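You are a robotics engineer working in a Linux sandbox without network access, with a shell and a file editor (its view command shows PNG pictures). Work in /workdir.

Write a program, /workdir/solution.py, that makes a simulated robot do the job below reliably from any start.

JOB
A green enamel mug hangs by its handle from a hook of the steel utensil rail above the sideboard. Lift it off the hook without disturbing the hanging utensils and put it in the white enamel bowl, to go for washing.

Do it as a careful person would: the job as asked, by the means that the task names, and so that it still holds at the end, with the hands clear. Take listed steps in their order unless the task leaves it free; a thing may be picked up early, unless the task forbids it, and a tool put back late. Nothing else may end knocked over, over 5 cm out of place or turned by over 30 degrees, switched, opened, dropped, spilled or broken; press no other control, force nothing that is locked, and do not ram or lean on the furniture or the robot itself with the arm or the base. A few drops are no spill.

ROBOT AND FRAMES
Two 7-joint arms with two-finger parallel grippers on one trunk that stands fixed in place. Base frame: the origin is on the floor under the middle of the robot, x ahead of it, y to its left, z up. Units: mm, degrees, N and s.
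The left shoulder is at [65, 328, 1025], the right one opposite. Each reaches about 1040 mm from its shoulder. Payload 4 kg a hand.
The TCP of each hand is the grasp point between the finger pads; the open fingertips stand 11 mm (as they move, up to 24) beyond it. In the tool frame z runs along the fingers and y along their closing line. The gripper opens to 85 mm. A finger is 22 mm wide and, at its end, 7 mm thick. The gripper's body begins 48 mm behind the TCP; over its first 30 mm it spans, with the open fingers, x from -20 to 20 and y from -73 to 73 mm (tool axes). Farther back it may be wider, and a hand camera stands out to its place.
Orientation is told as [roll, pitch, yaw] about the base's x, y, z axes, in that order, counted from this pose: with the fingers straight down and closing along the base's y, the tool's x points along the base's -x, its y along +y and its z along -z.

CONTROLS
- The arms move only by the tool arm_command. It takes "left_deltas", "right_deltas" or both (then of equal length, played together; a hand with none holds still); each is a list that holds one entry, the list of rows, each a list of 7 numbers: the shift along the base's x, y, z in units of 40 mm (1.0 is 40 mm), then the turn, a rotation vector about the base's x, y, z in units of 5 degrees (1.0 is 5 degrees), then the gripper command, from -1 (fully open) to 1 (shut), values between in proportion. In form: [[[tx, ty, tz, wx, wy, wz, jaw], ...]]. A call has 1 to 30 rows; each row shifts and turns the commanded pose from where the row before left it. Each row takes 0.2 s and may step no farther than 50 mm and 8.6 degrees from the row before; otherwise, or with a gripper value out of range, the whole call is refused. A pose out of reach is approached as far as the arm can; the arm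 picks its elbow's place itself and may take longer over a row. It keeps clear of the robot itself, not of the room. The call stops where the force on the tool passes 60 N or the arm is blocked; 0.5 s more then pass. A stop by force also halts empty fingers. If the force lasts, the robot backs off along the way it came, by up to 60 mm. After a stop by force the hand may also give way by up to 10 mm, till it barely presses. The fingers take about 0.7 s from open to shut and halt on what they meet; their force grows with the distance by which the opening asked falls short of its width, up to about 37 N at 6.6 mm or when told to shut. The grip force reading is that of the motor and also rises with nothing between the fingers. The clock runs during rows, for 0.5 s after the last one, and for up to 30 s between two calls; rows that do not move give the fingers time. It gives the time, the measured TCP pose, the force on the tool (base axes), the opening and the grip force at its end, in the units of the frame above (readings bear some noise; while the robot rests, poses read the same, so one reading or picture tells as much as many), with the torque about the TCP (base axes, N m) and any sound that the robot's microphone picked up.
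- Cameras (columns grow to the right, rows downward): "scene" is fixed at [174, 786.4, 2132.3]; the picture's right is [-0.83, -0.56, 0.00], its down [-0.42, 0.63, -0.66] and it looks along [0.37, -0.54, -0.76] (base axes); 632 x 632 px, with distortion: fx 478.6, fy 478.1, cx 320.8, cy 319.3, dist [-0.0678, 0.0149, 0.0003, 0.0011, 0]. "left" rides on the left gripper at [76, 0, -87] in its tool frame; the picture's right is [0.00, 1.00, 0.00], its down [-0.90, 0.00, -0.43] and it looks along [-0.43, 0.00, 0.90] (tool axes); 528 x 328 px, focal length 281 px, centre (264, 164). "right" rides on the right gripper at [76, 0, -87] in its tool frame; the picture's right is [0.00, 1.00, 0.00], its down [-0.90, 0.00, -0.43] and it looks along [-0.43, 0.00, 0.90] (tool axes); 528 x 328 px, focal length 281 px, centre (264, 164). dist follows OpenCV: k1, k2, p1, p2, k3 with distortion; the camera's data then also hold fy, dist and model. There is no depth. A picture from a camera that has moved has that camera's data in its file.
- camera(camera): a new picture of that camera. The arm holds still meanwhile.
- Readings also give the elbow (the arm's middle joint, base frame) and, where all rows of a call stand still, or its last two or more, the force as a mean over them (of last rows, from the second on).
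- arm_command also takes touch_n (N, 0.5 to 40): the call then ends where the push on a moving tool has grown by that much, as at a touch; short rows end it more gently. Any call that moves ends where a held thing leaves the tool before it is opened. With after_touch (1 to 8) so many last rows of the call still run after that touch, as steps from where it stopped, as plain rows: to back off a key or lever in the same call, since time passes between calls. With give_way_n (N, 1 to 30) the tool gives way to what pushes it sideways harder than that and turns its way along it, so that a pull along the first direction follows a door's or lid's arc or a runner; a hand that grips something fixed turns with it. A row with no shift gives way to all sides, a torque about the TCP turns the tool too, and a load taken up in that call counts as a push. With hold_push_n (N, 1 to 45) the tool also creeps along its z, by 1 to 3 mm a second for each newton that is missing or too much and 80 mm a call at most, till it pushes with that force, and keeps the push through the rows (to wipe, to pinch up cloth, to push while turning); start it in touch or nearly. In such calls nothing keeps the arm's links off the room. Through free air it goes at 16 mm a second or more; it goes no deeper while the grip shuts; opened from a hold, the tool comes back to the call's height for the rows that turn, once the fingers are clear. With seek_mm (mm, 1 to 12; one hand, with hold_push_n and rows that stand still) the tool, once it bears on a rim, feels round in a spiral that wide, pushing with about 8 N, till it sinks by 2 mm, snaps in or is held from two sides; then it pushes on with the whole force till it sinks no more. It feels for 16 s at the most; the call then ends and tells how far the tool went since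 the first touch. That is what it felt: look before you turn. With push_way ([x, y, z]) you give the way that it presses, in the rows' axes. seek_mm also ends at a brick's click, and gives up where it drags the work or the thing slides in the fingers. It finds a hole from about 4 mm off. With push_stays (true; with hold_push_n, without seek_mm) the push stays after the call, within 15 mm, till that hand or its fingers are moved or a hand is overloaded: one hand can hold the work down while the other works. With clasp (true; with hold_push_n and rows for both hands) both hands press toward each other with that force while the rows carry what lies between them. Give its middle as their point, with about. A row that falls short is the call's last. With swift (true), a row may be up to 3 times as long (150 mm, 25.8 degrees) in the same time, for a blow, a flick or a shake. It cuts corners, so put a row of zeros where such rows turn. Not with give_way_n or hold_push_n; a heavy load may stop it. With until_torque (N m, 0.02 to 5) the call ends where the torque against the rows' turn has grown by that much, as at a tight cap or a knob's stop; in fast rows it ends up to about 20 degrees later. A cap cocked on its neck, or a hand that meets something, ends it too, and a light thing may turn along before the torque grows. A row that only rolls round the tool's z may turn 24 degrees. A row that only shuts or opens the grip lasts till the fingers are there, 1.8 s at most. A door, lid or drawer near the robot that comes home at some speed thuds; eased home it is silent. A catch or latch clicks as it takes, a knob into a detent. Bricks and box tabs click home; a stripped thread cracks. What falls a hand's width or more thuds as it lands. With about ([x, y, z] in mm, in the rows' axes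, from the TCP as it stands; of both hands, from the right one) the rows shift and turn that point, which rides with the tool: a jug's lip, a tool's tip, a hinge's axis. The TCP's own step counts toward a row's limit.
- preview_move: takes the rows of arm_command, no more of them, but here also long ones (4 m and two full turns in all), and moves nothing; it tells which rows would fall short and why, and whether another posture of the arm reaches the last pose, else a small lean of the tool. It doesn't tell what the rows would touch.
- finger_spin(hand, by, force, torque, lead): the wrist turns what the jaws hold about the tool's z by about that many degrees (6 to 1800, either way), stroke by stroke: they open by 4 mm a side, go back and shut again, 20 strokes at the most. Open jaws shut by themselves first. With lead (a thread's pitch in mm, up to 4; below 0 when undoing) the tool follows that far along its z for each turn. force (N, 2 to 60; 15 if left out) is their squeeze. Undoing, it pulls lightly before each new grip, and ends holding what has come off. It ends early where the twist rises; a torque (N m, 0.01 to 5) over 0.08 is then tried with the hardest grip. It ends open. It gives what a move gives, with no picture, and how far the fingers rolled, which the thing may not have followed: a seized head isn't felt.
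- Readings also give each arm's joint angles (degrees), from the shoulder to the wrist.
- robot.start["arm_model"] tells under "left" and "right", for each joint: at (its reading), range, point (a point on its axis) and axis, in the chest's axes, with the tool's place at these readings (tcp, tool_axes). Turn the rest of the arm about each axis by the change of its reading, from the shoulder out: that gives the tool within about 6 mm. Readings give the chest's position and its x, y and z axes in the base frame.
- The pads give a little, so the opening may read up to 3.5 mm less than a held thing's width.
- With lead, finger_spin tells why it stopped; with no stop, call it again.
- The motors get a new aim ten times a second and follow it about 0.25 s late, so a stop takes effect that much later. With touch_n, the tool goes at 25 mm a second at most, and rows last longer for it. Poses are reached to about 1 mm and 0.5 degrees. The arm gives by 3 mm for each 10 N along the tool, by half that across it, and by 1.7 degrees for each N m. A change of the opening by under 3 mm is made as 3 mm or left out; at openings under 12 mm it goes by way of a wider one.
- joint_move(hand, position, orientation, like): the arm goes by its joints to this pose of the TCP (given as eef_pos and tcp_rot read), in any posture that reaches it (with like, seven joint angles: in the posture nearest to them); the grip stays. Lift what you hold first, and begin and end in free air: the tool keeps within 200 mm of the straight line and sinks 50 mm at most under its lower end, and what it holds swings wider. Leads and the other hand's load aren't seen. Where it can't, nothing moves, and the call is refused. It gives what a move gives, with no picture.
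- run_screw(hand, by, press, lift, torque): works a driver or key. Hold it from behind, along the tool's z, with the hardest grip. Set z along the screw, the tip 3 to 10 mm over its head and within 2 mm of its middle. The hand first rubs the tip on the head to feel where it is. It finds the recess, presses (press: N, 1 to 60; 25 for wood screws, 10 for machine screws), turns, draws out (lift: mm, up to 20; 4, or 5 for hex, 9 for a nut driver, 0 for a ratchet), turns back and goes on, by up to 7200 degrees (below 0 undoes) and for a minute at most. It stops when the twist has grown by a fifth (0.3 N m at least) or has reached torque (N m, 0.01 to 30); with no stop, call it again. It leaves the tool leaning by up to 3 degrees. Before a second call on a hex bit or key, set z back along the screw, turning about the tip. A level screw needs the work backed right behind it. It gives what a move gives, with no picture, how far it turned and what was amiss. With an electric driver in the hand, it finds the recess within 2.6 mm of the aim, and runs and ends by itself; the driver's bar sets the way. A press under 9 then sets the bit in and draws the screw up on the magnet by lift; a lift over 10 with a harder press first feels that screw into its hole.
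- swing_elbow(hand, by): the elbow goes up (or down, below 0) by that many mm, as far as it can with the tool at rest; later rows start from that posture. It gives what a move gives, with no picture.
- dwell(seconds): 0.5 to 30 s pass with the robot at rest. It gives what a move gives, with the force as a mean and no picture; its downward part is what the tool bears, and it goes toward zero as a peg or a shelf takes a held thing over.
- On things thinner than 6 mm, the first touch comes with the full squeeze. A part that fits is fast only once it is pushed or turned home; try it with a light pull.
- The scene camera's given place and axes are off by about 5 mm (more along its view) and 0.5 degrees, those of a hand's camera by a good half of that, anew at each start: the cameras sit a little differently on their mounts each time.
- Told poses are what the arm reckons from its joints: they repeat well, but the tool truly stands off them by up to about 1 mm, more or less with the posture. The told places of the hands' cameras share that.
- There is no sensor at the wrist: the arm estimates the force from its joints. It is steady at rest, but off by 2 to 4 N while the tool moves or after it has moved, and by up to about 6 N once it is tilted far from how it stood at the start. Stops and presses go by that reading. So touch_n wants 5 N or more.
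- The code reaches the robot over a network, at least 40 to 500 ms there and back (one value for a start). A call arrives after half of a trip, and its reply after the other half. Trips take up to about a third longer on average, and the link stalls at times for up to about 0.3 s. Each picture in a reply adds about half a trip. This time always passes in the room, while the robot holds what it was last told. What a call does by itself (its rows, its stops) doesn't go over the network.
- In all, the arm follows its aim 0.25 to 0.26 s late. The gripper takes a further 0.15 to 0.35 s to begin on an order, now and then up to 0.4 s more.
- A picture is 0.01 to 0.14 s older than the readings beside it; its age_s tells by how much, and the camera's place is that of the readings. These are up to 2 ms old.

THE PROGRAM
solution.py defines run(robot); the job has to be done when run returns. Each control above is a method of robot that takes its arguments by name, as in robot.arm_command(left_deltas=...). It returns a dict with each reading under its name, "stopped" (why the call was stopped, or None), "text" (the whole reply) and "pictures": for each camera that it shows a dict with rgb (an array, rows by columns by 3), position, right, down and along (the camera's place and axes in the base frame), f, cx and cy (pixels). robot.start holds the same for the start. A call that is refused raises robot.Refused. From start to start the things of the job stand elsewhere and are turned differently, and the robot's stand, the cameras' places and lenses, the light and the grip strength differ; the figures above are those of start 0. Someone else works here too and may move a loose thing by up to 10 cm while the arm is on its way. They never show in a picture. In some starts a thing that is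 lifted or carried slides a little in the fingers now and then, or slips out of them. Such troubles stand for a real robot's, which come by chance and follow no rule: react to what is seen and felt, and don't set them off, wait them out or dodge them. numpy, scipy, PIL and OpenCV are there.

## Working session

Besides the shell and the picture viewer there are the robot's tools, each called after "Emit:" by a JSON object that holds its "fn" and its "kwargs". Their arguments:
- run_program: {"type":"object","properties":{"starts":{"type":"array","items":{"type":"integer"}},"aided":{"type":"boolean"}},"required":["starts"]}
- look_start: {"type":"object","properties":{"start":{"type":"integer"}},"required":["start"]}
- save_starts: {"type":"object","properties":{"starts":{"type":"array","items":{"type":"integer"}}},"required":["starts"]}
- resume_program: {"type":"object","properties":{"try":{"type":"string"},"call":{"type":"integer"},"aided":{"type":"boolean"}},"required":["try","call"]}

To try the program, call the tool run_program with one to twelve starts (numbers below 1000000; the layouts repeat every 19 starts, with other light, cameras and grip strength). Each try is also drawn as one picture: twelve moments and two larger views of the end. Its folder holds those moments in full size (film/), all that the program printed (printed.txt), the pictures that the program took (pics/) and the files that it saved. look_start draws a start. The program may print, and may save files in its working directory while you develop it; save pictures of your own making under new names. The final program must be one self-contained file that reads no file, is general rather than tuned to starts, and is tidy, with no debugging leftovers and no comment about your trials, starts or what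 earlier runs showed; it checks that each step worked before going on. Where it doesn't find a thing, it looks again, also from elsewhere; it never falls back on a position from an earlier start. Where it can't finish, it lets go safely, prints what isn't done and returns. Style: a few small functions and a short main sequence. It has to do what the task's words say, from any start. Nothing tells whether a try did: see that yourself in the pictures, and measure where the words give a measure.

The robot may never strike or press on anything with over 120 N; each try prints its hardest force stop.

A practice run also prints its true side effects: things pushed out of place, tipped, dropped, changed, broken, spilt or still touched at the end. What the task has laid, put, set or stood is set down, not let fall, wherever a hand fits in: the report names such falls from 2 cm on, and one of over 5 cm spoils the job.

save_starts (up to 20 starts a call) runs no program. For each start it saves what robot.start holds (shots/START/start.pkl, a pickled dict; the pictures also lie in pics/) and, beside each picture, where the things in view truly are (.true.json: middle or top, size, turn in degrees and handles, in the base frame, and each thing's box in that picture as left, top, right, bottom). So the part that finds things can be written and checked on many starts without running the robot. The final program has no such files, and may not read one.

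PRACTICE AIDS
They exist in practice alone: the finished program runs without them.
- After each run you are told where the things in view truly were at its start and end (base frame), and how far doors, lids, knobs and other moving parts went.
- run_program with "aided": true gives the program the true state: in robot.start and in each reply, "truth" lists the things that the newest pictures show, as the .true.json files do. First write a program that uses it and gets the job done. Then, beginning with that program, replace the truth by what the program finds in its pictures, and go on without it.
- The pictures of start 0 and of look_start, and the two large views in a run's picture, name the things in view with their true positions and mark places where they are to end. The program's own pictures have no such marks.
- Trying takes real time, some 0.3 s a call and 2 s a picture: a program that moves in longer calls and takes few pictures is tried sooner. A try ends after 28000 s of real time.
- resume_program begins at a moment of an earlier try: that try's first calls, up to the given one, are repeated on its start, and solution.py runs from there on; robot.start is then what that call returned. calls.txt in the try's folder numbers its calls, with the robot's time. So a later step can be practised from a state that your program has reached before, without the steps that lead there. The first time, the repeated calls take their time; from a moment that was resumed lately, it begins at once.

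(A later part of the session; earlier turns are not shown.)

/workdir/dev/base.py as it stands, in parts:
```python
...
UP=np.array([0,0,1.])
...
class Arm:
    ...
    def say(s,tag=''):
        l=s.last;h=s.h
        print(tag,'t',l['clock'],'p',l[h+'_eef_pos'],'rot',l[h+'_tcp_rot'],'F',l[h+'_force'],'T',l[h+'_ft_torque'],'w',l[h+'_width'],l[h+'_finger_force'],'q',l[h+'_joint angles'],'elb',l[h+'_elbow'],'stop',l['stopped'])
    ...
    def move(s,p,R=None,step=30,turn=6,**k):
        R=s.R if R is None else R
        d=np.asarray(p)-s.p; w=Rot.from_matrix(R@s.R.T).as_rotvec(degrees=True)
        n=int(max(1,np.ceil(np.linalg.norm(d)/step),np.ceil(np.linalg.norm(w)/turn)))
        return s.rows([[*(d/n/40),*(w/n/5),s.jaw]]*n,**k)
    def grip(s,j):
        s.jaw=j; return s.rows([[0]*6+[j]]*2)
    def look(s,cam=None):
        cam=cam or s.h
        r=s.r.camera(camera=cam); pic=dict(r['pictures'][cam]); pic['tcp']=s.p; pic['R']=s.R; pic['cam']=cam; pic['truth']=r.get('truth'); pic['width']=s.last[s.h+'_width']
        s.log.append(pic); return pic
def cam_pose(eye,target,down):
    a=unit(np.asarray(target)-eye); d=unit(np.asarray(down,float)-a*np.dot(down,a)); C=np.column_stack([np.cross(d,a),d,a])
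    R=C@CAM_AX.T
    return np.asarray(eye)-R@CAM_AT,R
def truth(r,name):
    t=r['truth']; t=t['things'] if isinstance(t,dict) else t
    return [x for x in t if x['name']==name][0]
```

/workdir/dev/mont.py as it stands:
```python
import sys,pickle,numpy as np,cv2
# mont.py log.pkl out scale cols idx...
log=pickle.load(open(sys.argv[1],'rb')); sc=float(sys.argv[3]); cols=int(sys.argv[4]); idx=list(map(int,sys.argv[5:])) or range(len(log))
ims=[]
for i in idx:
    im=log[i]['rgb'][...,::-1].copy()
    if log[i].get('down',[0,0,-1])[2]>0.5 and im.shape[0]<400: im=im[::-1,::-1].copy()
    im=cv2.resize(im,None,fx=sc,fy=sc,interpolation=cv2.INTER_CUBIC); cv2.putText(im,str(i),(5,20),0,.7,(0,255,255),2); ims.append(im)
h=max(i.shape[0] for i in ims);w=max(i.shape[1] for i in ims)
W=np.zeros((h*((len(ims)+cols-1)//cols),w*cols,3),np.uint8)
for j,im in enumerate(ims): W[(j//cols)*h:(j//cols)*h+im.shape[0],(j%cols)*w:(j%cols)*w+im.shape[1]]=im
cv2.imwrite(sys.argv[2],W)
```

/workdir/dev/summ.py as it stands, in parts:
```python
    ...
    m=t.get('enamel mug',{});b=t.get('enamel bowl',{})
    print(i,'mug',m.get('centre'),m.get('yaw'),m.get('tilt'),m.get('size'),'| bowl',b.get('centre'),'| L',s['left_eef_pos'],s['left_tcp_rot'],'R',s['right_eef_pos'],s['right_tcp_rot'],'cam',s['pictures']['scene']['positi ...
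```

View /workdir/dev/v.png

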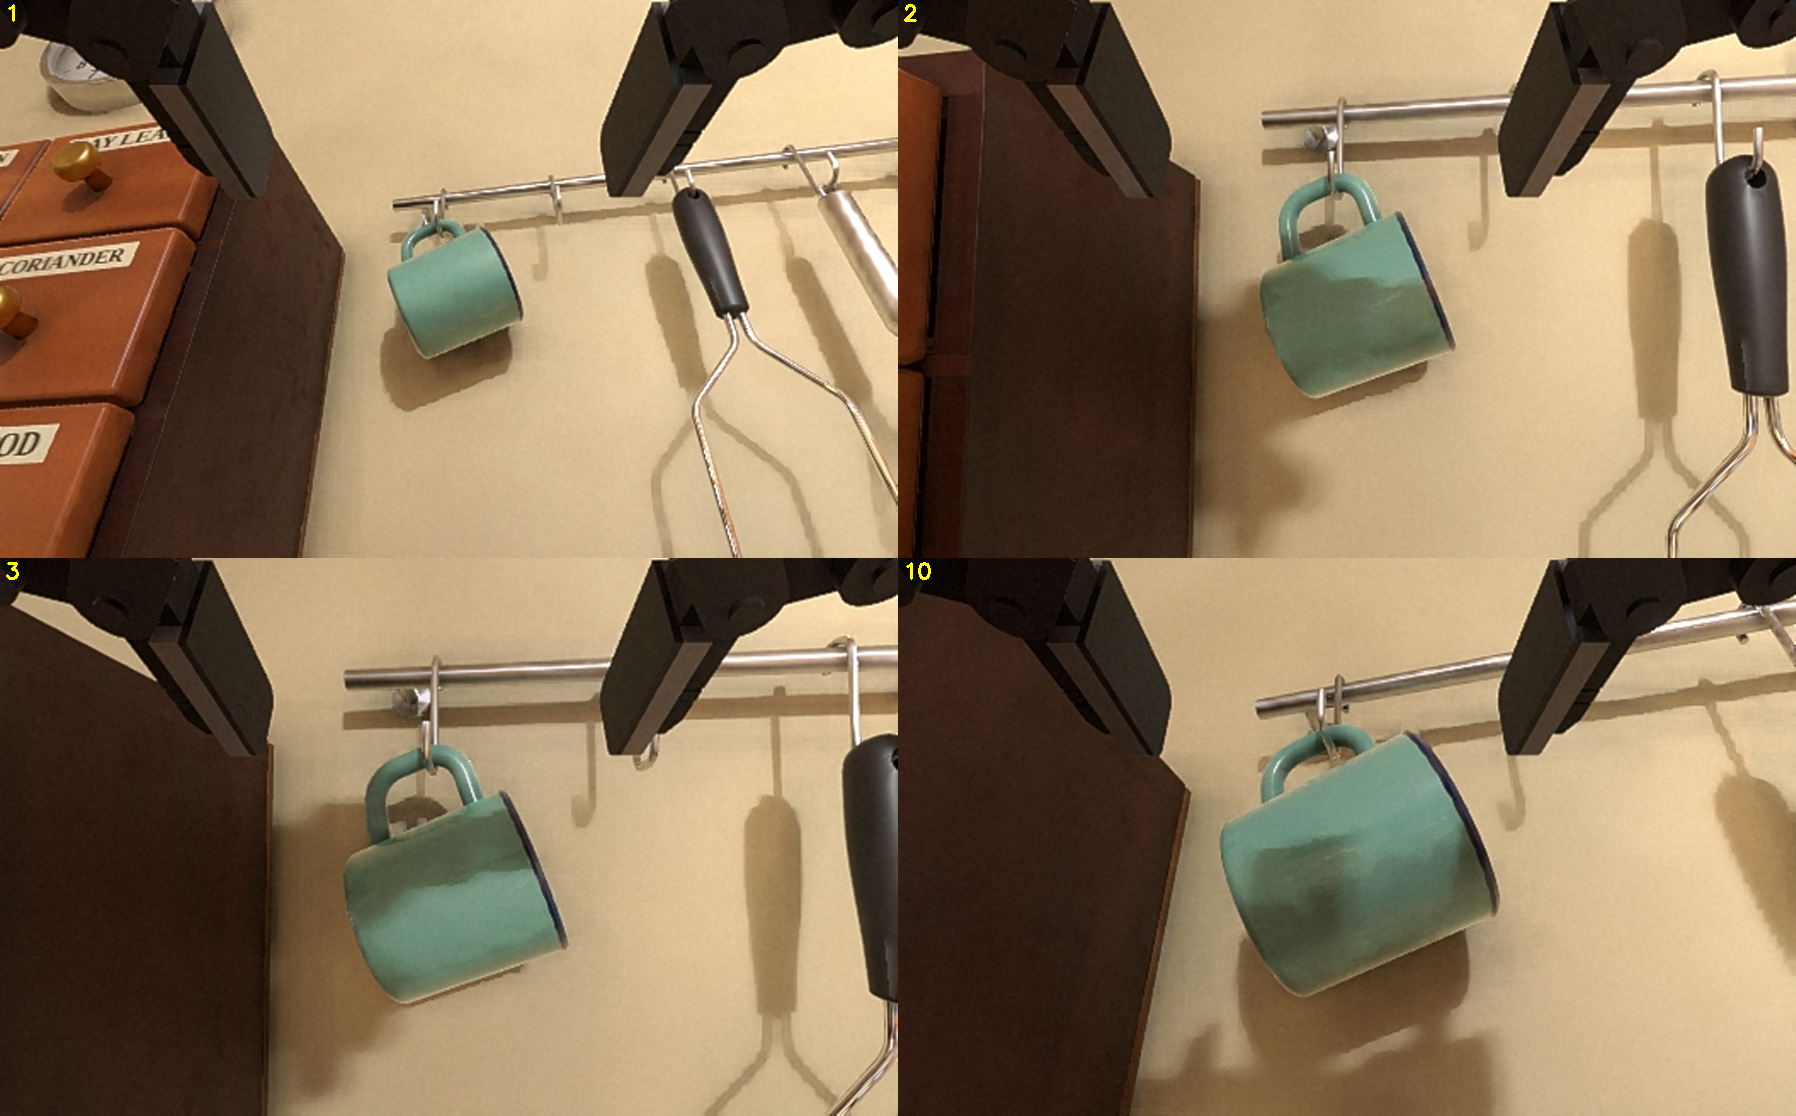

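```bash
cd /workdir; cat > dev/e2.py <<'E'
def run(robot):
    m=truth(robot.start,'enamel mug'); b=truth(robot.start,'enamel bowl')
    M=np.array(m['centre']); B=np.array(b['centre'])
    a=Arm(robot,'left')
    def view(eye,tg,down=UP):
        p,R=cam_pose(np.array(eye,float),tg,down); a.move(p,R); a.say('view%d'%len(a.log)); print('  err',np.round(a.p-p,1), np.round(Rot.from_matrix(R@a.R.T).as_rotvec(degrees=True),1)); a.look()
    view(B+[0,0,250],B,[1,0,0])
    view(B+[-40,-170,170],B,[0,1,0])
    view(B+[-100,-50,280],B,[1,0,0])
    view([350,330,1350],M)
    H=M+[0,0,45]
    view(H+[-230,0,-30],H)
    view(H+[-180,0,-10],H)
    view(H+[-165,60,-10],H)
    view(H+[-165,-80,-10],H)
    view(H+[-135,-140,-10],H+[0,-20,0])
    view(H+[-115,-190,-10],H+[0,-30,0])
    view(H+[-150,-120,-80],H+[0,-20,0])
    view(H+[-170,-40,-100],M)
    view(H+[-230,0,-30],H)
    for j in (-.8,-.5,0,.5,1):
        a.grip(j); a.say('grip'); a.look()
    a.look('scene')
    pickle.dump(a.log,open('log.pkl','wb'))
E
cat dev/base.py dev/e2.py > solution.py
```

```text
(no output)
```

Emit:
{"fn": "run_program", "kwargs": {"starts": [16], "aided": true}}

```text
start 16: the program ran to its end; ended at 41 s after 37 calls; force stops 0; side effects: none; picture: runs/003_start16/film.png
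truly, at the start (base frame, mm): enamel mug middle [666.0, 337.0, 1558.0], turned 89.0 degrees; enamel bowl middle [337.0, 331.0, 886.0], turned -6.0 degrees; hibiscus drawer middle [585.0, 528.0, 1164.0], slid to 0.0 (shut 0.0, open 117.0); lantern middle [360.0, 550.0, 971.0], turned -90.0 degrees; mace drawer middle [585.0, 528.0, 1064.0], slid to 0.0 (shut 0.0, open 117.0); lantern charger middle [520.0, 300.0, 870.0], turned -90.0 degrees; lantern switch middle [311.0, 532.0, 900.0], turned to -9.0 degrees (shut -9.0, open 9.0); cardamom drawer middle [585.0, 528.0, 1264.0], slid to 0.0 (shut 0.0, open 117.0); dispenser bottle middle [612.0, -610.0, 1114.0], turned -115.0 degrees; lantern charger plug middle [708.0, 320.0, 1000.0], turned -90.0 degrees; lantern charger wall switch middle [707.0, 254.0, 999.0], turned to 9.0 degrees (shut -9.0, open 9.0); selim pod drawer middle [585.0, 528.0, 1364.0], slid to 0.0 (shut 0.0, open 117.0); lantern charger cord middle [664.0, 317.0, 888.0]; sprung minus contact middle [474.0, 50.0, 893.0], slid to -0.0 (shut 0.0, open 4.0); rechargeable cell middle [341.0, 52.0, 871.0], turned -10.0 degrees; lemon grass drawer middle [585.0, 663.0, 1164.0], slid to 0.0 (shut 0.0, open 117.0)
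truly, at the end (base frame, mm): enamel mug middle [666.0, 337.0, 1558.0], turned 89.0 degrees; enamel bowl middle [337.0, 331.0, 886.0], turned -6.0 degrees; bay leaf drawer middle [585.0, 528.0, 1564.0], slid to 0.0 (shut 0.0, open 117.0); coriander drawer middle [585.0, 528.0, 1464.0], slid to 0.0 (shut 0.0, open 117.0); potato masher middle [666.0, 140.0, 1479.0], turned -180.0 degrees; selim pod drawer middle [585.0, 528.0, 1364.0], slid to 0.0 (shut 0.0, open 117.0); cinnamon drawer middle [585.0, 663.0, 1564.0], slid to 0.0 (shut 0.0, open 117.0); dispenser bottle middle [612.0, -610.0, 1114.0], turned -115.0 degrees; whisk middle [663.0, 33.0, 1462.0], turned 92.0 degrees; cumin drawer middle [585.0, 663.0, 1464.0], slid to 0.0 (shut 0.0, open 117.0); cardamom drawer middle [585.0, 528.0, 1264.0], slid to 0.0 (shut 0.0, open 117.0); white pepper drawer middle [585.0, 663.0, 1364.0], slid to 0.0 (shut 0.0, open 117.0); turner middle [660.0, -60.0, 1446.0], turned 180.0 degrees
truly, parts that move: hibiscus drawer slides from 0 (shut) to 117 (open) mm: 0 at the start, 0 to 0 on the way, 0 at the end; mace drawer slides from 0 (shut) to 117 (open) mm: 0 at the start, 0 to 0 on the way, 0 at the end; lantern switch turns from -9 (shut) to 9 (open) degrees: -9 at the start, -9 to -9 on the way, -9 at the end; cardamom drawer slides from 0 (shut) to 117 (open) mm: 0 at the start, 0 to 0 on the way, 0 at the end; lantern charger wall switch turns from -9 (shut) to 9 (open) degrees: 9 at the start, 9 to 9 on the way, 9 at the end; selim pod drawer slides from 0 (shut) to 117 (open) mm: 0 at the start, 0 to 0 on the way, 0 at the end; sprung minus contact slides from 0 (shut) to 4 (open) mm: -0 at the start, -0 to -0 on the way, -0 at the end; lemon grass drawer slides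 from 0 (shut) to 117 (open) mm: 0 at the start, 0 to 0 on the way, 0 at the end
op None
  err [-39.8 -21.9  -7.2] [  0.5   2.7 -20. ]
view7 t 23.4 p [566.0, 334.4, 1622.9] rot [-0.2, -70.5, 1.7] F [-4.1, 1.2, 0.0] T [-0.19, -0.18, -0.26] w 85.1 0.1 q [-5.1, 17.9, -90.4, 6.2, 86.8, 91.3, 174.9] elb [182.1, 353.1, 1427.0] stop None
  err [-33.4  29.7  -7.3] [-0.6  2.8 24.3]
view8 t 24.5 p [566.3, 333.1, 1623.0] rot [-0.2, -70.4, 2.7] F [-3.1, 1.3, -1.1] T [-0.15, -0.29, -0.3] w 85.1 0.1 q [-0.9, 17.9, -88.0, 4.3, 89.4, 91.7, 175.1] elb [183.2, 343.0, 1427.0] stop None
  err [-46.4  63.5  -7.3] [-1.   2.6 39.1]
view9 t 25.8 p [567.9, 330.7, 1622.5] rot [-0.4, -70.3, 4.2] F [-2.8, 1.7, -1.9] T [-0.08, -0.3, -0.26] w 85.1 0.0 q [4.2, 18.1, -83.6, 2.3, 91.0, 91.7, 175.1] elb [184.9, 332.1, 1427.1] stop None
  err [-47.   94.8  -7.3] [-1.3  2.6 50.5]
view10 t 28.4 p [590.1, 266.3, 1597.3] rot [-4.5, -88.5, 38.4] F [-3.3, 2.3, 1.2] T [0.04, 0.4, -0.5] w 85.1 0.0 q [10.6, 20.8, -62.9, 42.1, 112.8, 92.4, 125.6] elb [203.8, 312.0, 1420.0] stop None
  err [ 0.  -0.1  0.7] [ 0.1  0.1 -0.2]
view11 t 30.7 p [590.2, 319.3, 1565.8] rot [3.1, -82.1, 10.0] F [-2.8, 1.6, 0.7] T [-0.01, 0.09, -0.35] w 85.1 0.1 q [-59.6, 15.2, -110.2, 60.4, 79.0, 66.4, 132.7] elb [101.0, 427.1, 1432.1] stop None
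  err [ 0.1  0.1 -0.4] [-0.4 -0.   0.2]
view12 t 32.3 p [541.1, 337.1, 1618.6] rot [-0.2, -72.0, 0.0] F [-2.4, 3.0, -0.9] T [-0.21, -0.25, -0.61] w 85.1 0.1 q [-40.8, 16.4, -107.6, 26.0, 68.5, 85.8, 166.4] elb [137.0, 414.0, 1430.1] stop None
  err [-1.2  0.1  0.3] [0.1 0.  0.2]
grip t 33.8 p [541.8, 337.4, 1618.0] rot [-0.1, -72.0, 0.0] F [-2.8, 2.1, -1.0] T [-0.24, -0.35, -0.41] w 76.3 0.1 q [-41.6, 16.5, -108.0, 26.6, 68.3, 85.5, 166.2] elb [135.8, 416.1, 1429.9] stop None
grip t 35.6 p [541.8, 337.4, 1618.0] rot [-0.1, -72.0, 0.0] F [-2.8, 2.1, -1.0] T [-0.24, -0.34, -0.42] w 64.4 0.1 q [-41.6, 16.5, -108.0, 26.6, 68.3, 85.5, 166.2] elb [135.8, 416.1, 1429.9] stop None
grip t 37.5 p [541.8, 337.4, 1618.0] rot [-0.1, -72.0, 0.0] F [-2.9, 2.1, -0.9] T [-0.22, -0.31, -0.42] w 42.5 0.0 q [-41.6, 16.5, -108.0, 26.6, 68.4, 85.5, 166.2] elb [135.8, 416.1, 1429.9] stop None
grip t 39.2 p [541.8, 337.4, 1618.0] rot [-0.1, -72.0, 0.0] F [-2.9, 2.1, -0.9] T [-0.24, -0.31, -0.41] w 21.2 0.0 q [-41.6, 16.5, -108.0, 26.6, 68.4, 85.5, 166.2] elb [135.8, 416.1, 1429.9] stop None
grip t 40.9 p [541.8, 337.4, 1618.0] rot [-0.1, -72.0, 0.0] F [-2.9, 2.1, -0.9] T [-0.26, -0.35, -0.42] w 0.0 18.2 q [-41.6, 16.5, -108.0, 26.6, 68.4, 85.5, 166.2] elb [135.8, 416.1, 1429.9] stop None
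```

```bash
cd /workdir; head -12 runs/003_start16/printed.txt; python3 dev/mont.py runs/003_start16/log.pkl dev/v.png 1.7 2 0 1 5 10 14 17
```

```text
view0 t 1.6 p [367.7, 331.1, 1023.8] rot [-0.1, 25.7, 0.0] F [1.5, -0.2, -0.5] T [0.04, 0.23, -0.18] w 85.1 0.1 q [-43.3, 46.5, -83.8, 89.1, 28.8, 105.2, 136.4] elb [270.8, 544.0, 1318.9] stop None
  err [-0.5  0.1 -1. ] [ 0.1 -0.2 -0. ]
view1 t 6.2 p [310.4, 261.0, 1001.6] rot [-14.0, -18.6, 94.5] F [-1.2, 0.4, 1.6] T [-0.33, 0.03, 0.03] w 85.1 0.1 q [-85.4, 2.7, -126.0, 122.0, 27.9, 65.4, 34.1] elb [46.0, 345.9, 1445.1] stop None
  err [0.1 0.1 2. ] [-0.4  0.  -0. ]
view2 t 10.2 p [304.2, 297.9, 1073.6] rot [10.1, 6.0, 1.2] F [-0.2, -1.0, -1.2] T [-0.06, 0.04, -0.05] w 85.1 0.1 q [-58.7, 25.6, -104.3, 103.4, 26.6, 95.6, 129.4] elb [140.1, 488.0, 1407.1] stop None
  err [0.9 0.3 0.7] [ 0.1 -0.  -0.1]
view3 t 14.8 p [426.4, 331.5, 1437.1] rot [-179.5, -82.4, -179.1] F [-3.9, 2.5, -2.0] T [0.08, -0.14, -0.44] w 85.1 0.0 q [-88.1, 44.4, -162.1, 120.2, 107.7, 76.3, 101.0] elb [51.9, 623.0, 1327.0] stop None
  err [ 0.7 -0.2 -0.1] [ 0.1 -0.3 -0.1]
view4 t 18.4 p [543.2, 339.1, 1618.4] rot [-0.7, -72.1, 0.6] F [-3.5, 1.9, -1.7] T [-0.17, -0.26, -0.56] w 85.1 0.1 q [-39.3, 17.9, -113.0, 26.3, 75.5, 87.2, 165.5] elb [147.0, 419.2, 1426.9] stop None
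  err [0.9 2.1 0.1] [0.2 0.1 0.1]
view5 t 19.9 p [563.3, 337.6, 1622.3] rot [0.0, -70.4, 0.0] F [-3.2, 0.8, -0.1] T [-0.2, -0.07, -0.18] w 85.1 0.1 q [-11.5, 17.7, -91.4, 8.4, 80.4, 90.8, 175.1] elb [177.0, 366.0, 1427.8] stop None
  err [-32.    0.6  -8. ] [0.  2.7 0. ]
```

View /workdir/dev/v.png

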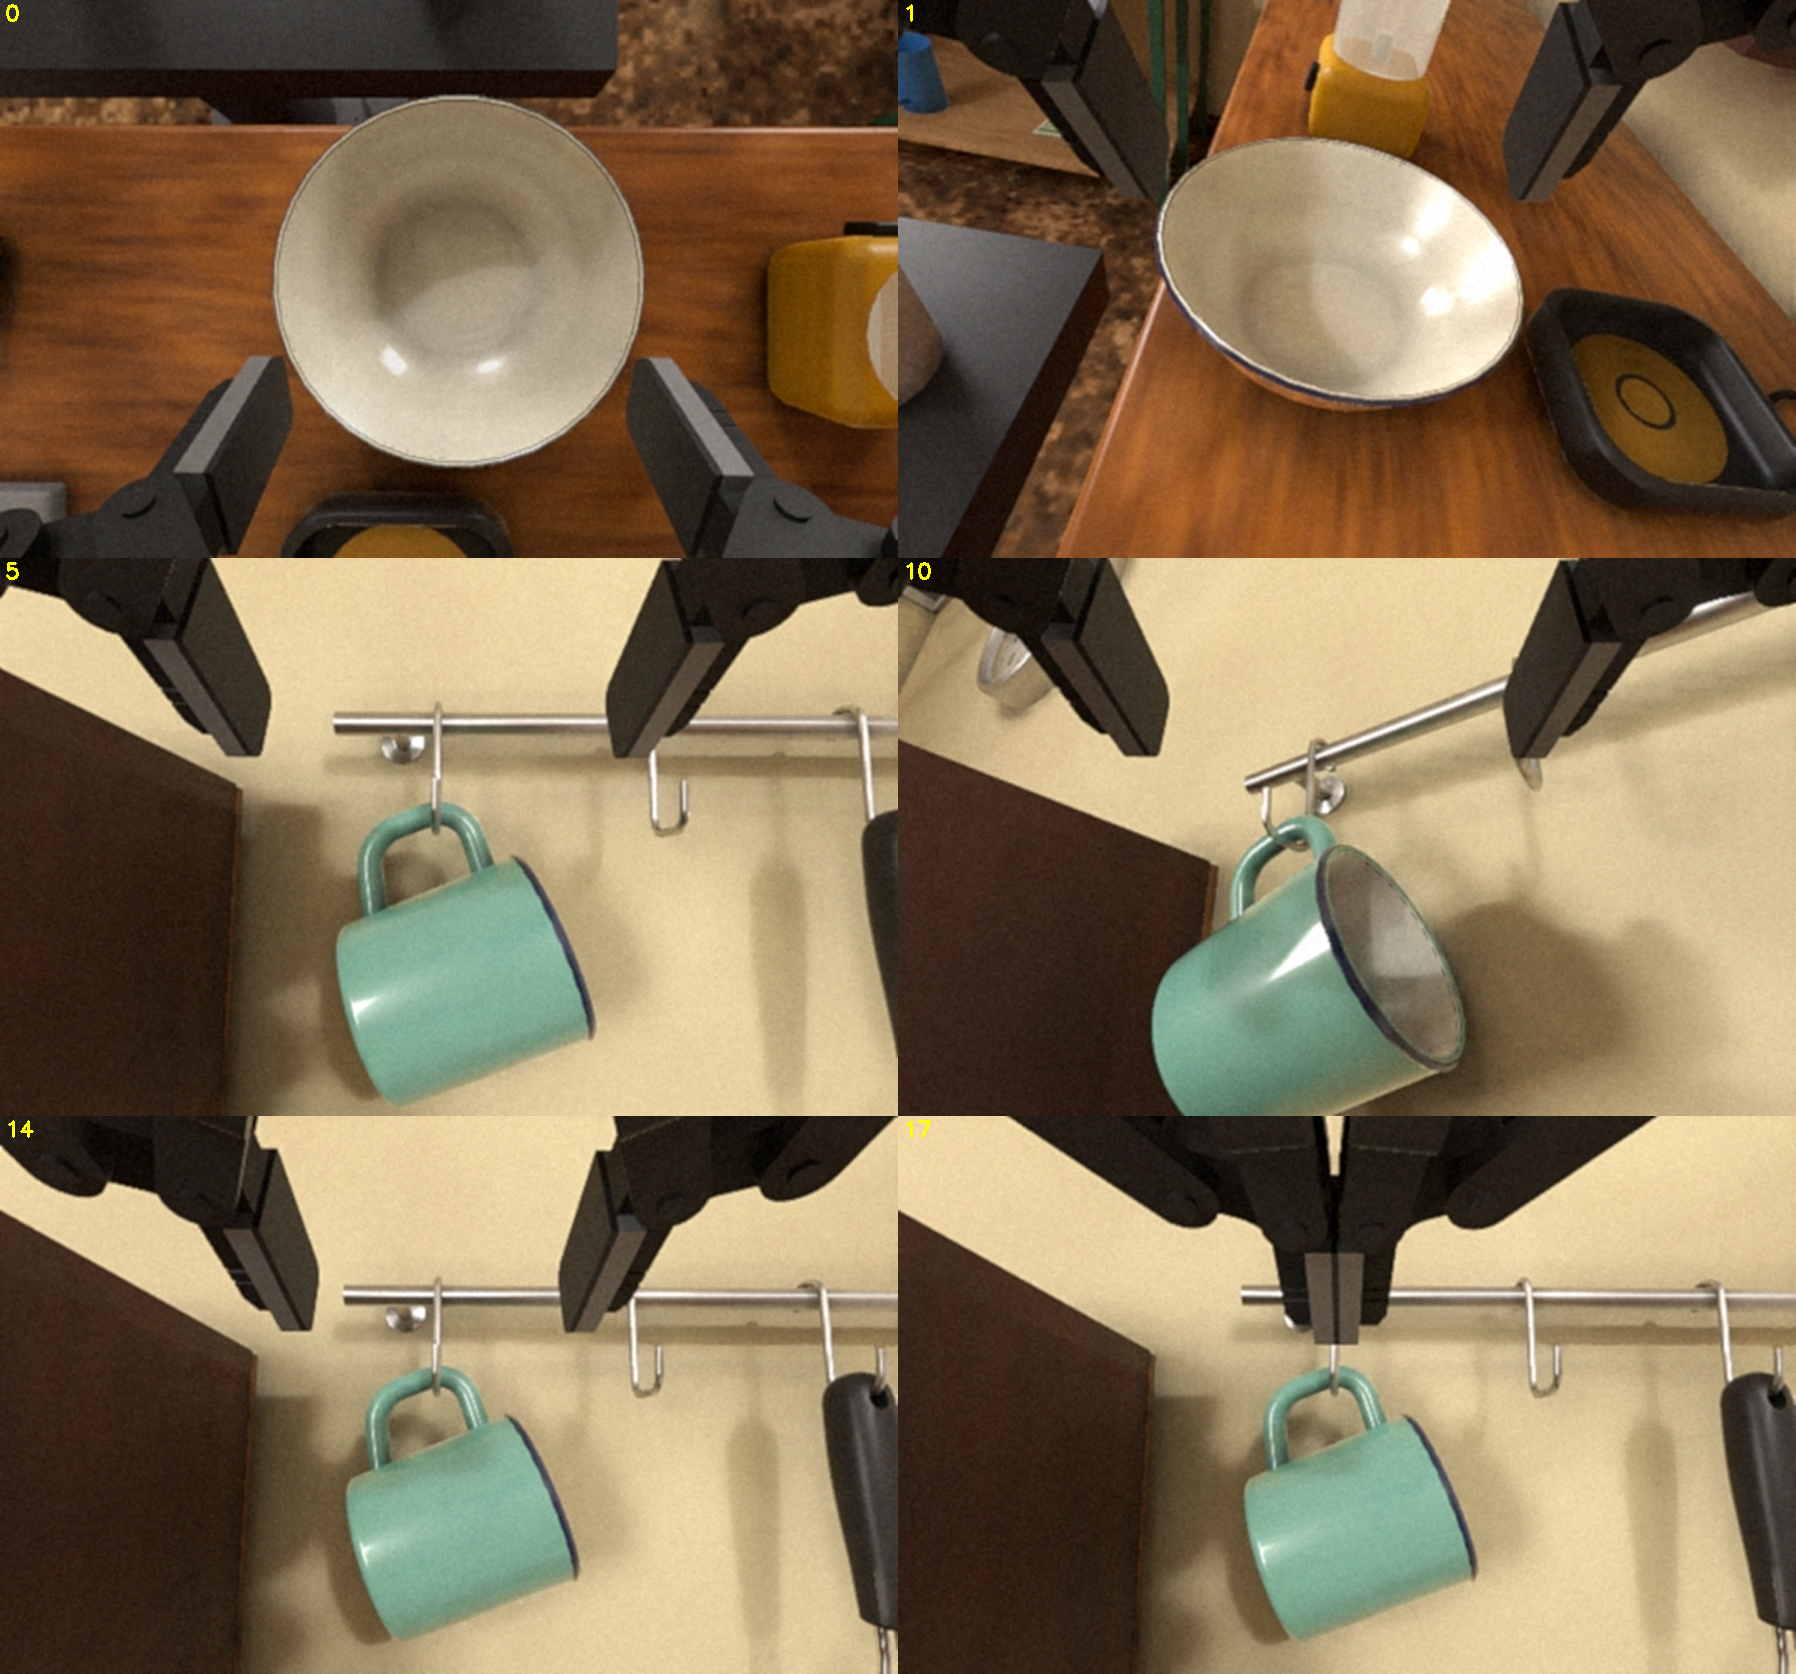

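```bash
cd /workdir; cat > dev/cam.py <<'E'
import numpy as np,cv2,pickle
def proj(c,P):
    d=np.asarray(P,float)-c['position']; z=d@np.array(c['along'])
    x,y=d@np.array(c['right'])/z,d@np.array(c['down'])/z
    if 'dist' in c:
        k1,k2,p1,p2,k3=c['dist']; r=x*x+y*y; s=1+k1*r+k2*r*r+k3*r**3
        x,y=x*s+2*p1*x*y+p2*(r+2*x*x),y*s+p1*(r+2*y*y)+2*p2*x*y
    return np.stack([c['cx']+c['f']*x,c['cy']+c.get('fy',c['f'])*y],-1)
def ortho(c,O,e1,e2,lim,res):
    u=np.arange(lim[0],lim[1],res);v=np.arange(lim[3],lim[2],-res)
    P=O+u[None,:,None]*np.array(e1)+v[:,None,None]*np.array(e2)
    m=(proj(c,P)-.5).astype(np.float32)
    im=cv2.remap(np.ascontiguousarray(c['rgb'][...,::-1]),m[...,0],m[...,1],cv2.INTER_CUBIC)
    o=im.copy()
    for a in range(int(np.ceil(lim[0]/10))*10,int(lim[1]),10):
        x=int((a-lim[0])/res); cv2.line(o,(x,0),(x,im.shape[0]),(255,0,0),1); cv2.putText(im,str(a),(x+2,12),0,.4,(0,0,255));cv2.putText(o,str(a),(x+2,12),0,.4,(0,0,255))
    for a in range(int(np.ceil(lim[2]/10))*10,int(lim[3]),10):
        y=int((lim[3]-a)/res); cv2.line(o,(0,y),(im.shape[1],y),(255,0,0),1); cv2.putText(im,str(a),(2,y-2),0,.4,(0,0,255));cv2.putText(o,str(a),(2,y-2),0,.4,(0,0,255))
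    return cv2.addWeighted(im,.7,o,.3,0)
E
python3 -c "
import sys; sys.path.insert(0,'dev')
from cam import *
L=pickle.load(open('runs/003_start16/log.pkl','rb'))
for i in (4,5,10,11): print(np.round(L[i]['position'],1))
M=np.array([666,336.5,1558.])
a=ortho(L[5],M,[0,-1,0],[0,0,1],(-75,65,-75,125),.2)
b=ortho(L[10],M+[0,3,0],[1,0,0],[0,0,1],(-40,40,25,125),.2)
c=ortho(L[5],M+[0,-97,0],[1,0,0],[0,0,1],(-40,40,25,125),.2)
d=ortho(L[11],M+[0,-97,0],[1,0,0],[0,0,1],(-40,40,25,125),.2)
e=ortho(L[4],M+[0,-97,0],[1,0,0],[0,0,1],(-40,40,25,125),.2)
cv2.imwrite('dev/v.png',np.hstack([a,np.vstack([b,c]),np.vstack([d,e])]))
"
```

```text
[ 437.   339.1 1571.9]
[ 455.8  337.9 1579. ]
[ 516.1  217.2 1522.7]
[ 495.7  297.8 1501.5]
```

View /workdir/dev/v.png

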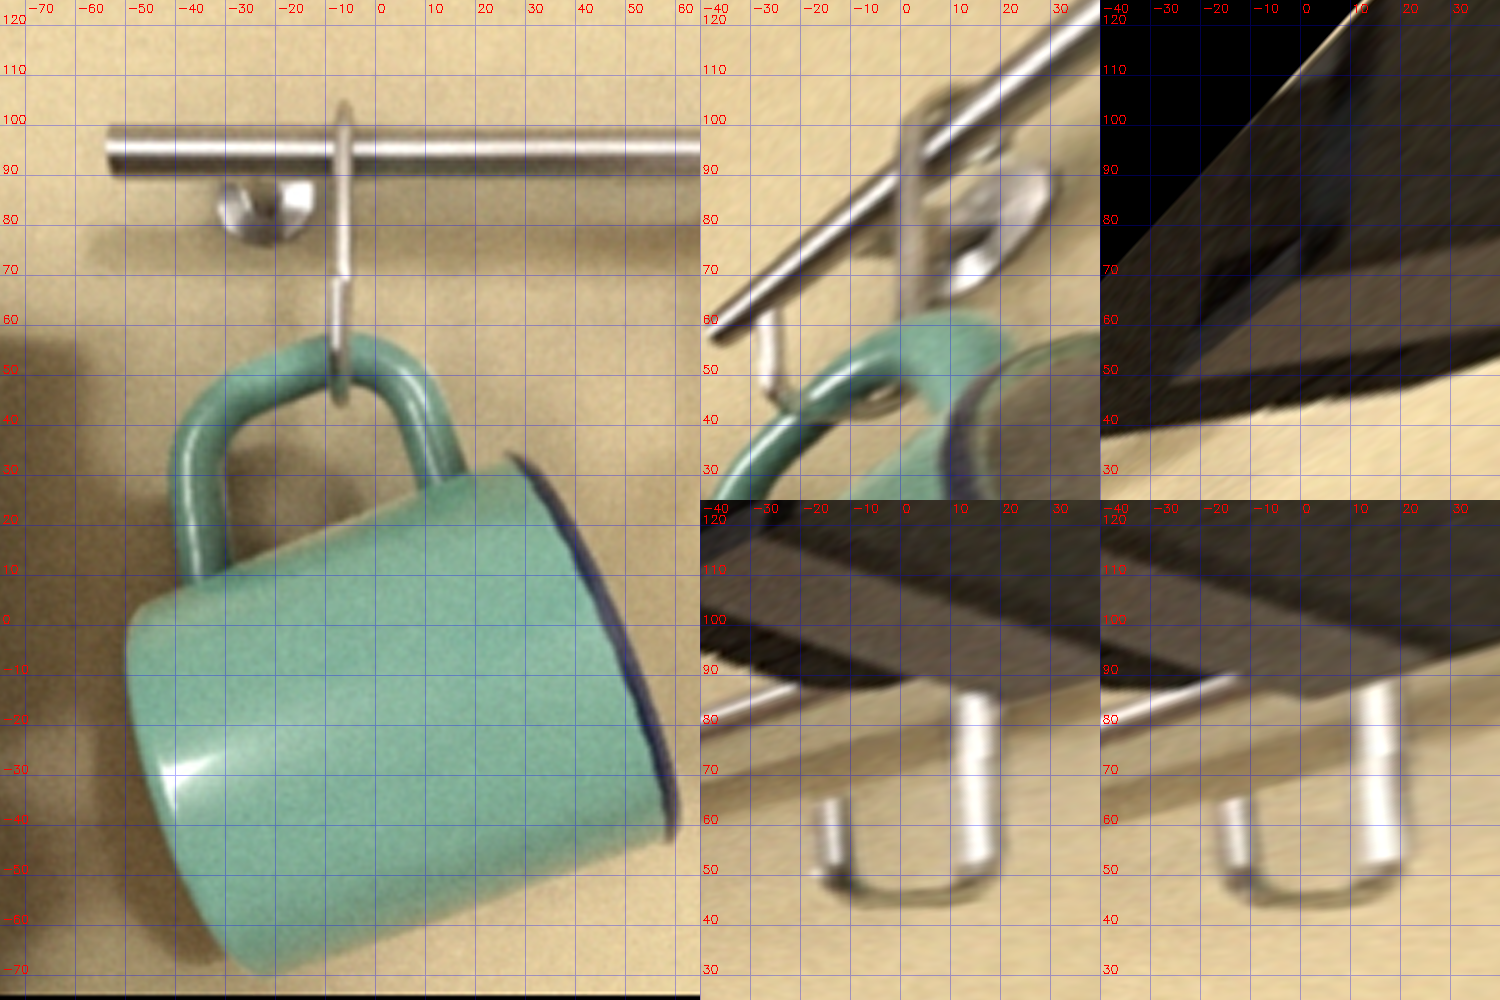

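```bash
cd /workdir; cat > dev/fitmodel.py <<'E'
import sys; sys.path.insert(0,'dev')
from cam import *
from scipy.optimize import least_squares
from scipy.spatial.transform import Rotation as Rot
from scipy.interpolate import CubicSpline
def greenness(rgb):
    f=cv2.GaussianBlur(rgb.astype(np.float32),(0,0),.7)
    return (f[...,1]-f[...,0])/(f[...,1]+f[...,0]+20)
def outline(c):
    g=greenness(c['rgb']); G=cv2.resize(g,None,fx=3,fy=3,interpolation=cv2.INTER_LINEAR)
    m=(G>0.02).astype(np.uint8); n,lab,st,_=cv2.connectedComponentsWithStats(m); k=1+np.argmax(st[1:,4])
    keep=np.isin(lab,[j for j in range(1,n) if st[j,4]>st[k,4]*.02]).astype(np.uint8)
    cs,_=cv2.findContours(keep,cv2.RETR_LIST,cv2.CHAIN_APPROX_NONE)
    p=(np.vstack([x[:,0] for x in cs if len(x)>60])[::4]+.5)/3
    return p[(p[:,1]>2)&(p[:,1]<326)&(p[:,0]>2)&(p[:,0]<526)]
T=np.linspace(0,2*np.pi,48,endpoint=False); D=np.stack([np.cos(np.linspace(0,2*np.pi,180,endpoint=False)),np.sin(np.linspace(0,2*np.pi,180,endpoint=False))])
def ring(r,z): return np.stack([r*np.cos(T),r*np.sin(T),z+0*T],1)
def hull_sd(p,q): return (p@D-(q@D).max(0)).max(1)
def sd(c,p,O,R,sh):
    r0,r1,rb,H,tr=sh[:5]; hp=sh[5:].reshape(-1,2)
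    W=lambda P:O+P@R.T
    top=proj(c,W(ring(r1,H)))
    b=hull_sd(p,np.vstack([proj(c,W(ring(rb,0))),proj(c,W(ring(r0,4))),top]))
    if (c['position']-W(np.array([0,0,H])))@R[:,2]>0: b=np.maximum(b,-hull_sd(p,top))
    hs=CubicSpline(np.arange(len(hp)),hp)(np.linspace(0,len(hp)-1,80))
    P=W(np.stack([hs[:,0],0*hs[:,0],hs[:,1]],1)); q=proj(c,P); rad=tr*c['f']/((P-c['position'])@c['along'])
    h=(np.linalg.norm(p[:,None]-q,axis=2)-rad).min(1)
    return np.minimum(b,h)
L=pickle.load(open('runs/003_start16/log.pkl','rb')); V=[L[i] for i in (3,4,5,10,11)]
L2=pickle.load(open('runs/002_start0/log.pkl','rb')); V2=[L2[i] for i in (1,2,3,10)]
t=np.radians(21); a=np.array([0,-np.cos(t),np.sin(t)]); h=np.array([0,np.sin(t),np.cos(t)]); Rm=np.column_stack([h,np.cross(a,h),a])
sh0=np.array([37,38,34,79,5, 38,14, 52,18, 66,26, 70,40, 69,56, 58,65, 38,67.])
PS=[outline(c) for c in V+V2]
O0=[np.array([666,332,1540])-41*a,np.array([716,381,1540])-41*a]
def unpack(x):
    sh=x[:len(sh0)]; out=[]
    for k,(vs) in enumerate((V,V2)):
        y=x[len(sh0)+12*k:][:12]; O=O0[k]+y[:3]; R=Rot.from_rotvec(y[3:6]/57.3).as_matrix()@Rm
        for c in vs:
            c=dict(c); dR=c['R']@Rot.from_rotvec(y[9:12]/57.3).as_matrix()@c['R'].T
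            c['position']=c['position']+c['R']@y[6:9]
            for n in('right','down','along'): c[n]=dR@c[n]
            out.append((c,O,R))
    return sh,out
def res(x):
    sh,out=unpack(x); r=[sd(c,p,O,R,sh) for (c,O,R),p in zip(out,PS)]
    y=x[len(sh0):].reshape(2,12)
    return np.concatenate(r+[(y[:,6:9]/2).ravel(),(y[:,9:]/.3).ravel(),(sh-sh0)[5:]*.3])
x=np.r_[sh0,np.zeros(24)]
for fs in (3,.7):
    s=least_squares(res,x,loss='cauchy',f_scale=fs,diff_step=None,max_nfev=40); x=s.x
np.set_printoptions(precision=2,suppress=True)
sh,out=unpack(x); print(sh[:5],sh[5:].reshape(-1,2).tolist()); print(x[len(sh0):].reshape(2,12), np.median(abs(s.fun)))
for k in (0,-1): c,O,R=out[k]; print(O,R[:,2],R[:,0],np.degrees(np.arcsin(R[2,2])), 'bbox centre',O+41*R[:,2]+19*R[:,0])
ims=[]
for (c,O,R),p in list(zip(out,PS))[1:7]:
    S=4; im=cv2.resize(c['rgb'][...,::-1],None,fx=S,fy=S,interpolation=cv2.INTER_CUBIC); m=p.mean(0)
    gx,gy=np.meshgrid(np.arange(-80,80,.5),np.arange(-90,90,.5)); g=np.stack([gx.ravel(),gy.ravel()],1)+m
    d=np.concatenate([sd(c,g[i:i+20000],O,R,sh) for i in range(0,len(g),20000)])
    for q in g[abs(d)<.25]: cv2.circle(im,(int(q[0]*S),int(q[1]*S)),0,(0,0,255))
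    im=cv2.getRectSubPix(im,(600,700),tuple(m*S)); ims.append(im[::-1,::-1])
cv2.imwrite('dev/v.png',np.vstack([np.hstack(ims[:3]),np.hstack(ims[3:])]))
E
time python3 dev/fitmodel.py
```

```text
[35.7  36.27 34.92 78.95  4.82] [[40.24085657968047, 15.360304173052706], [53.95798145618953, 18.31983117273836], [65.0234936107547, 24.2954150393607], [69.33373636884323, 37.01358943366788], [68.21255030423377, 54.70074311844519], [58.81722482036311, 64.39144063309719], [37.8194515787175, 63.96688166744926]]
[[ -4.01  -8.91  16.57  -0.88   1.89  -1.98 -17.15  -6.    -3.68   0.81
    0.62  -1.13]
 [ -5.19  -4.42  12.29  -2.56  -1.05  -2.84  -5.83   0.93 -12.99   1.47
   -0.07  -2.34]] 0.49547894317153096
[ 661.99  361.37 1541.87] [-0.02 -0.93  0.37] [0.04 0.37 0.93] 21.896603812950087 bbox centre [ 661.99  330.4  1574.78]
[ 710.81  414.85 1537.6 ] [-0.05 -0.92  0.4 ] [0.   0.4  0.92] 23.53062412058615 bbox centre [ 708.69  384.92 1571.39]
real	0m20.442s
user	0m26.284s
sys	0m0.415s
```

View /workdir/dev/v.png

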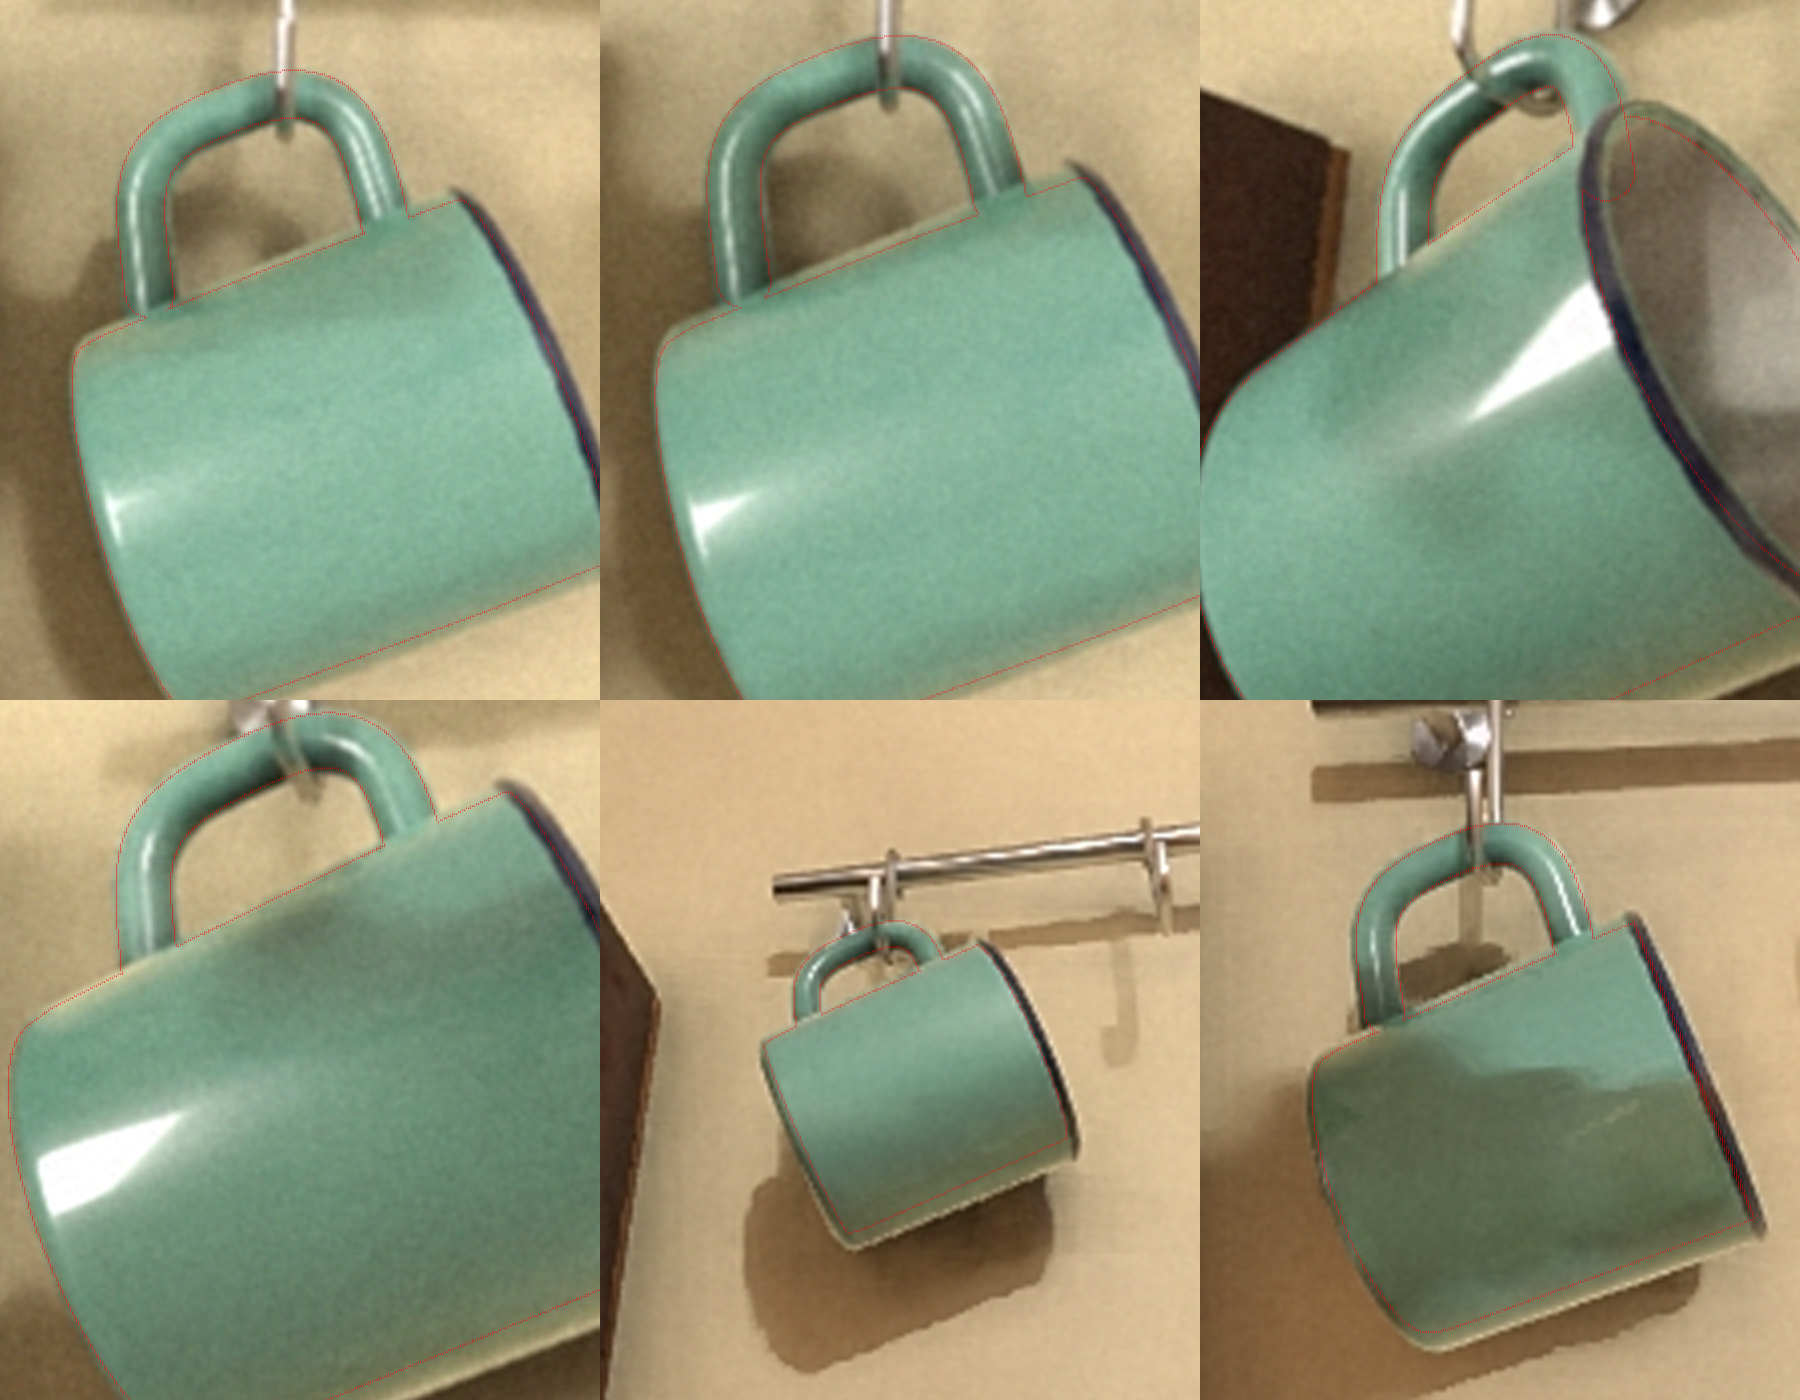

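Emit:
{"fn": "save_starts", "kwargs": {"starts": [19,20,21,22,23,24,25,26,27,28,29,30,31,32,33,34,35,36,37]}}

```text
shots/19: start.pkl, pics/000_scene.true.json, pics/000_right.true.json, pics/000_left.true.json
shots/20: start.pkl, pics/000_scene.true.json, pics/000_right.true.json, pics/000_left.true.json
shots/21: start.pkl, pics/000_scene.true.json, pics/000_right.true.json, pics/000_left.true.json
shots/22: start.pkl, pics/000_scene.true.json, pics/000_right.true.json, pics/000_left.true.json
shots/23: start.pkl, pics/000_scene.true.json, pics/000_right.true.json, pics/000_left.true.json
shots/24: start.pkl, pics/000_scene.true.json, pics/000_right.true.json, pics/000_left.true.json
shots/25: start.pkl, pics/000_scene.true.json, pics/000_right.true.json, pics/000_left.true.json
shots/26: start.pkl, pics/000_scene.true.json, pics/000_right.true.json, pics/000_left.true.json
shots/27: start.pkl, pics/000_scene.true.json, pics/000_right.true.json, pics/000_left.true.json
shots/28: start.pkl, pics/000_scene.true.json, pics/000_right.true.json, pics/000_left.true.json
shots/29: start.pkl, pics/000_scene.true.json, pics/000_right.true.json, pics/000_left.true.json
shots/30: start.pkl, pics/000_scene.true.json, pics/000_right.true.json, pics/000_left.true.json
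shots/31: start.pkl, pics/000_scene.true.json, pics/000_right.true.json, pics/000_left.true.json
shots/32: start.pkl, pics/000_scene.true.json, pics/000_right.true.json, pics/000_left.true.json
shots/33: start.pkl, pics/000_scene.true.json, pics/000_right.true.json, pics/000_left.true.json
shots/34: start.pkl, pics/000_scene.true.json, pics/000_right.true.json, pics/000_left.true.json
shots/35: start.pkl, pics/000_scene.true.json, pics/000_right.true.json, pics/000_left.true.json
shots/36: start.pkl, pics/000_scene.true.json, pics/000_right.true.json, pics/000_left.true.json
shots/37: start.pkl, pics/000_scene.true.json, pics/000_right.true.json, pics/000_left.true.json
```

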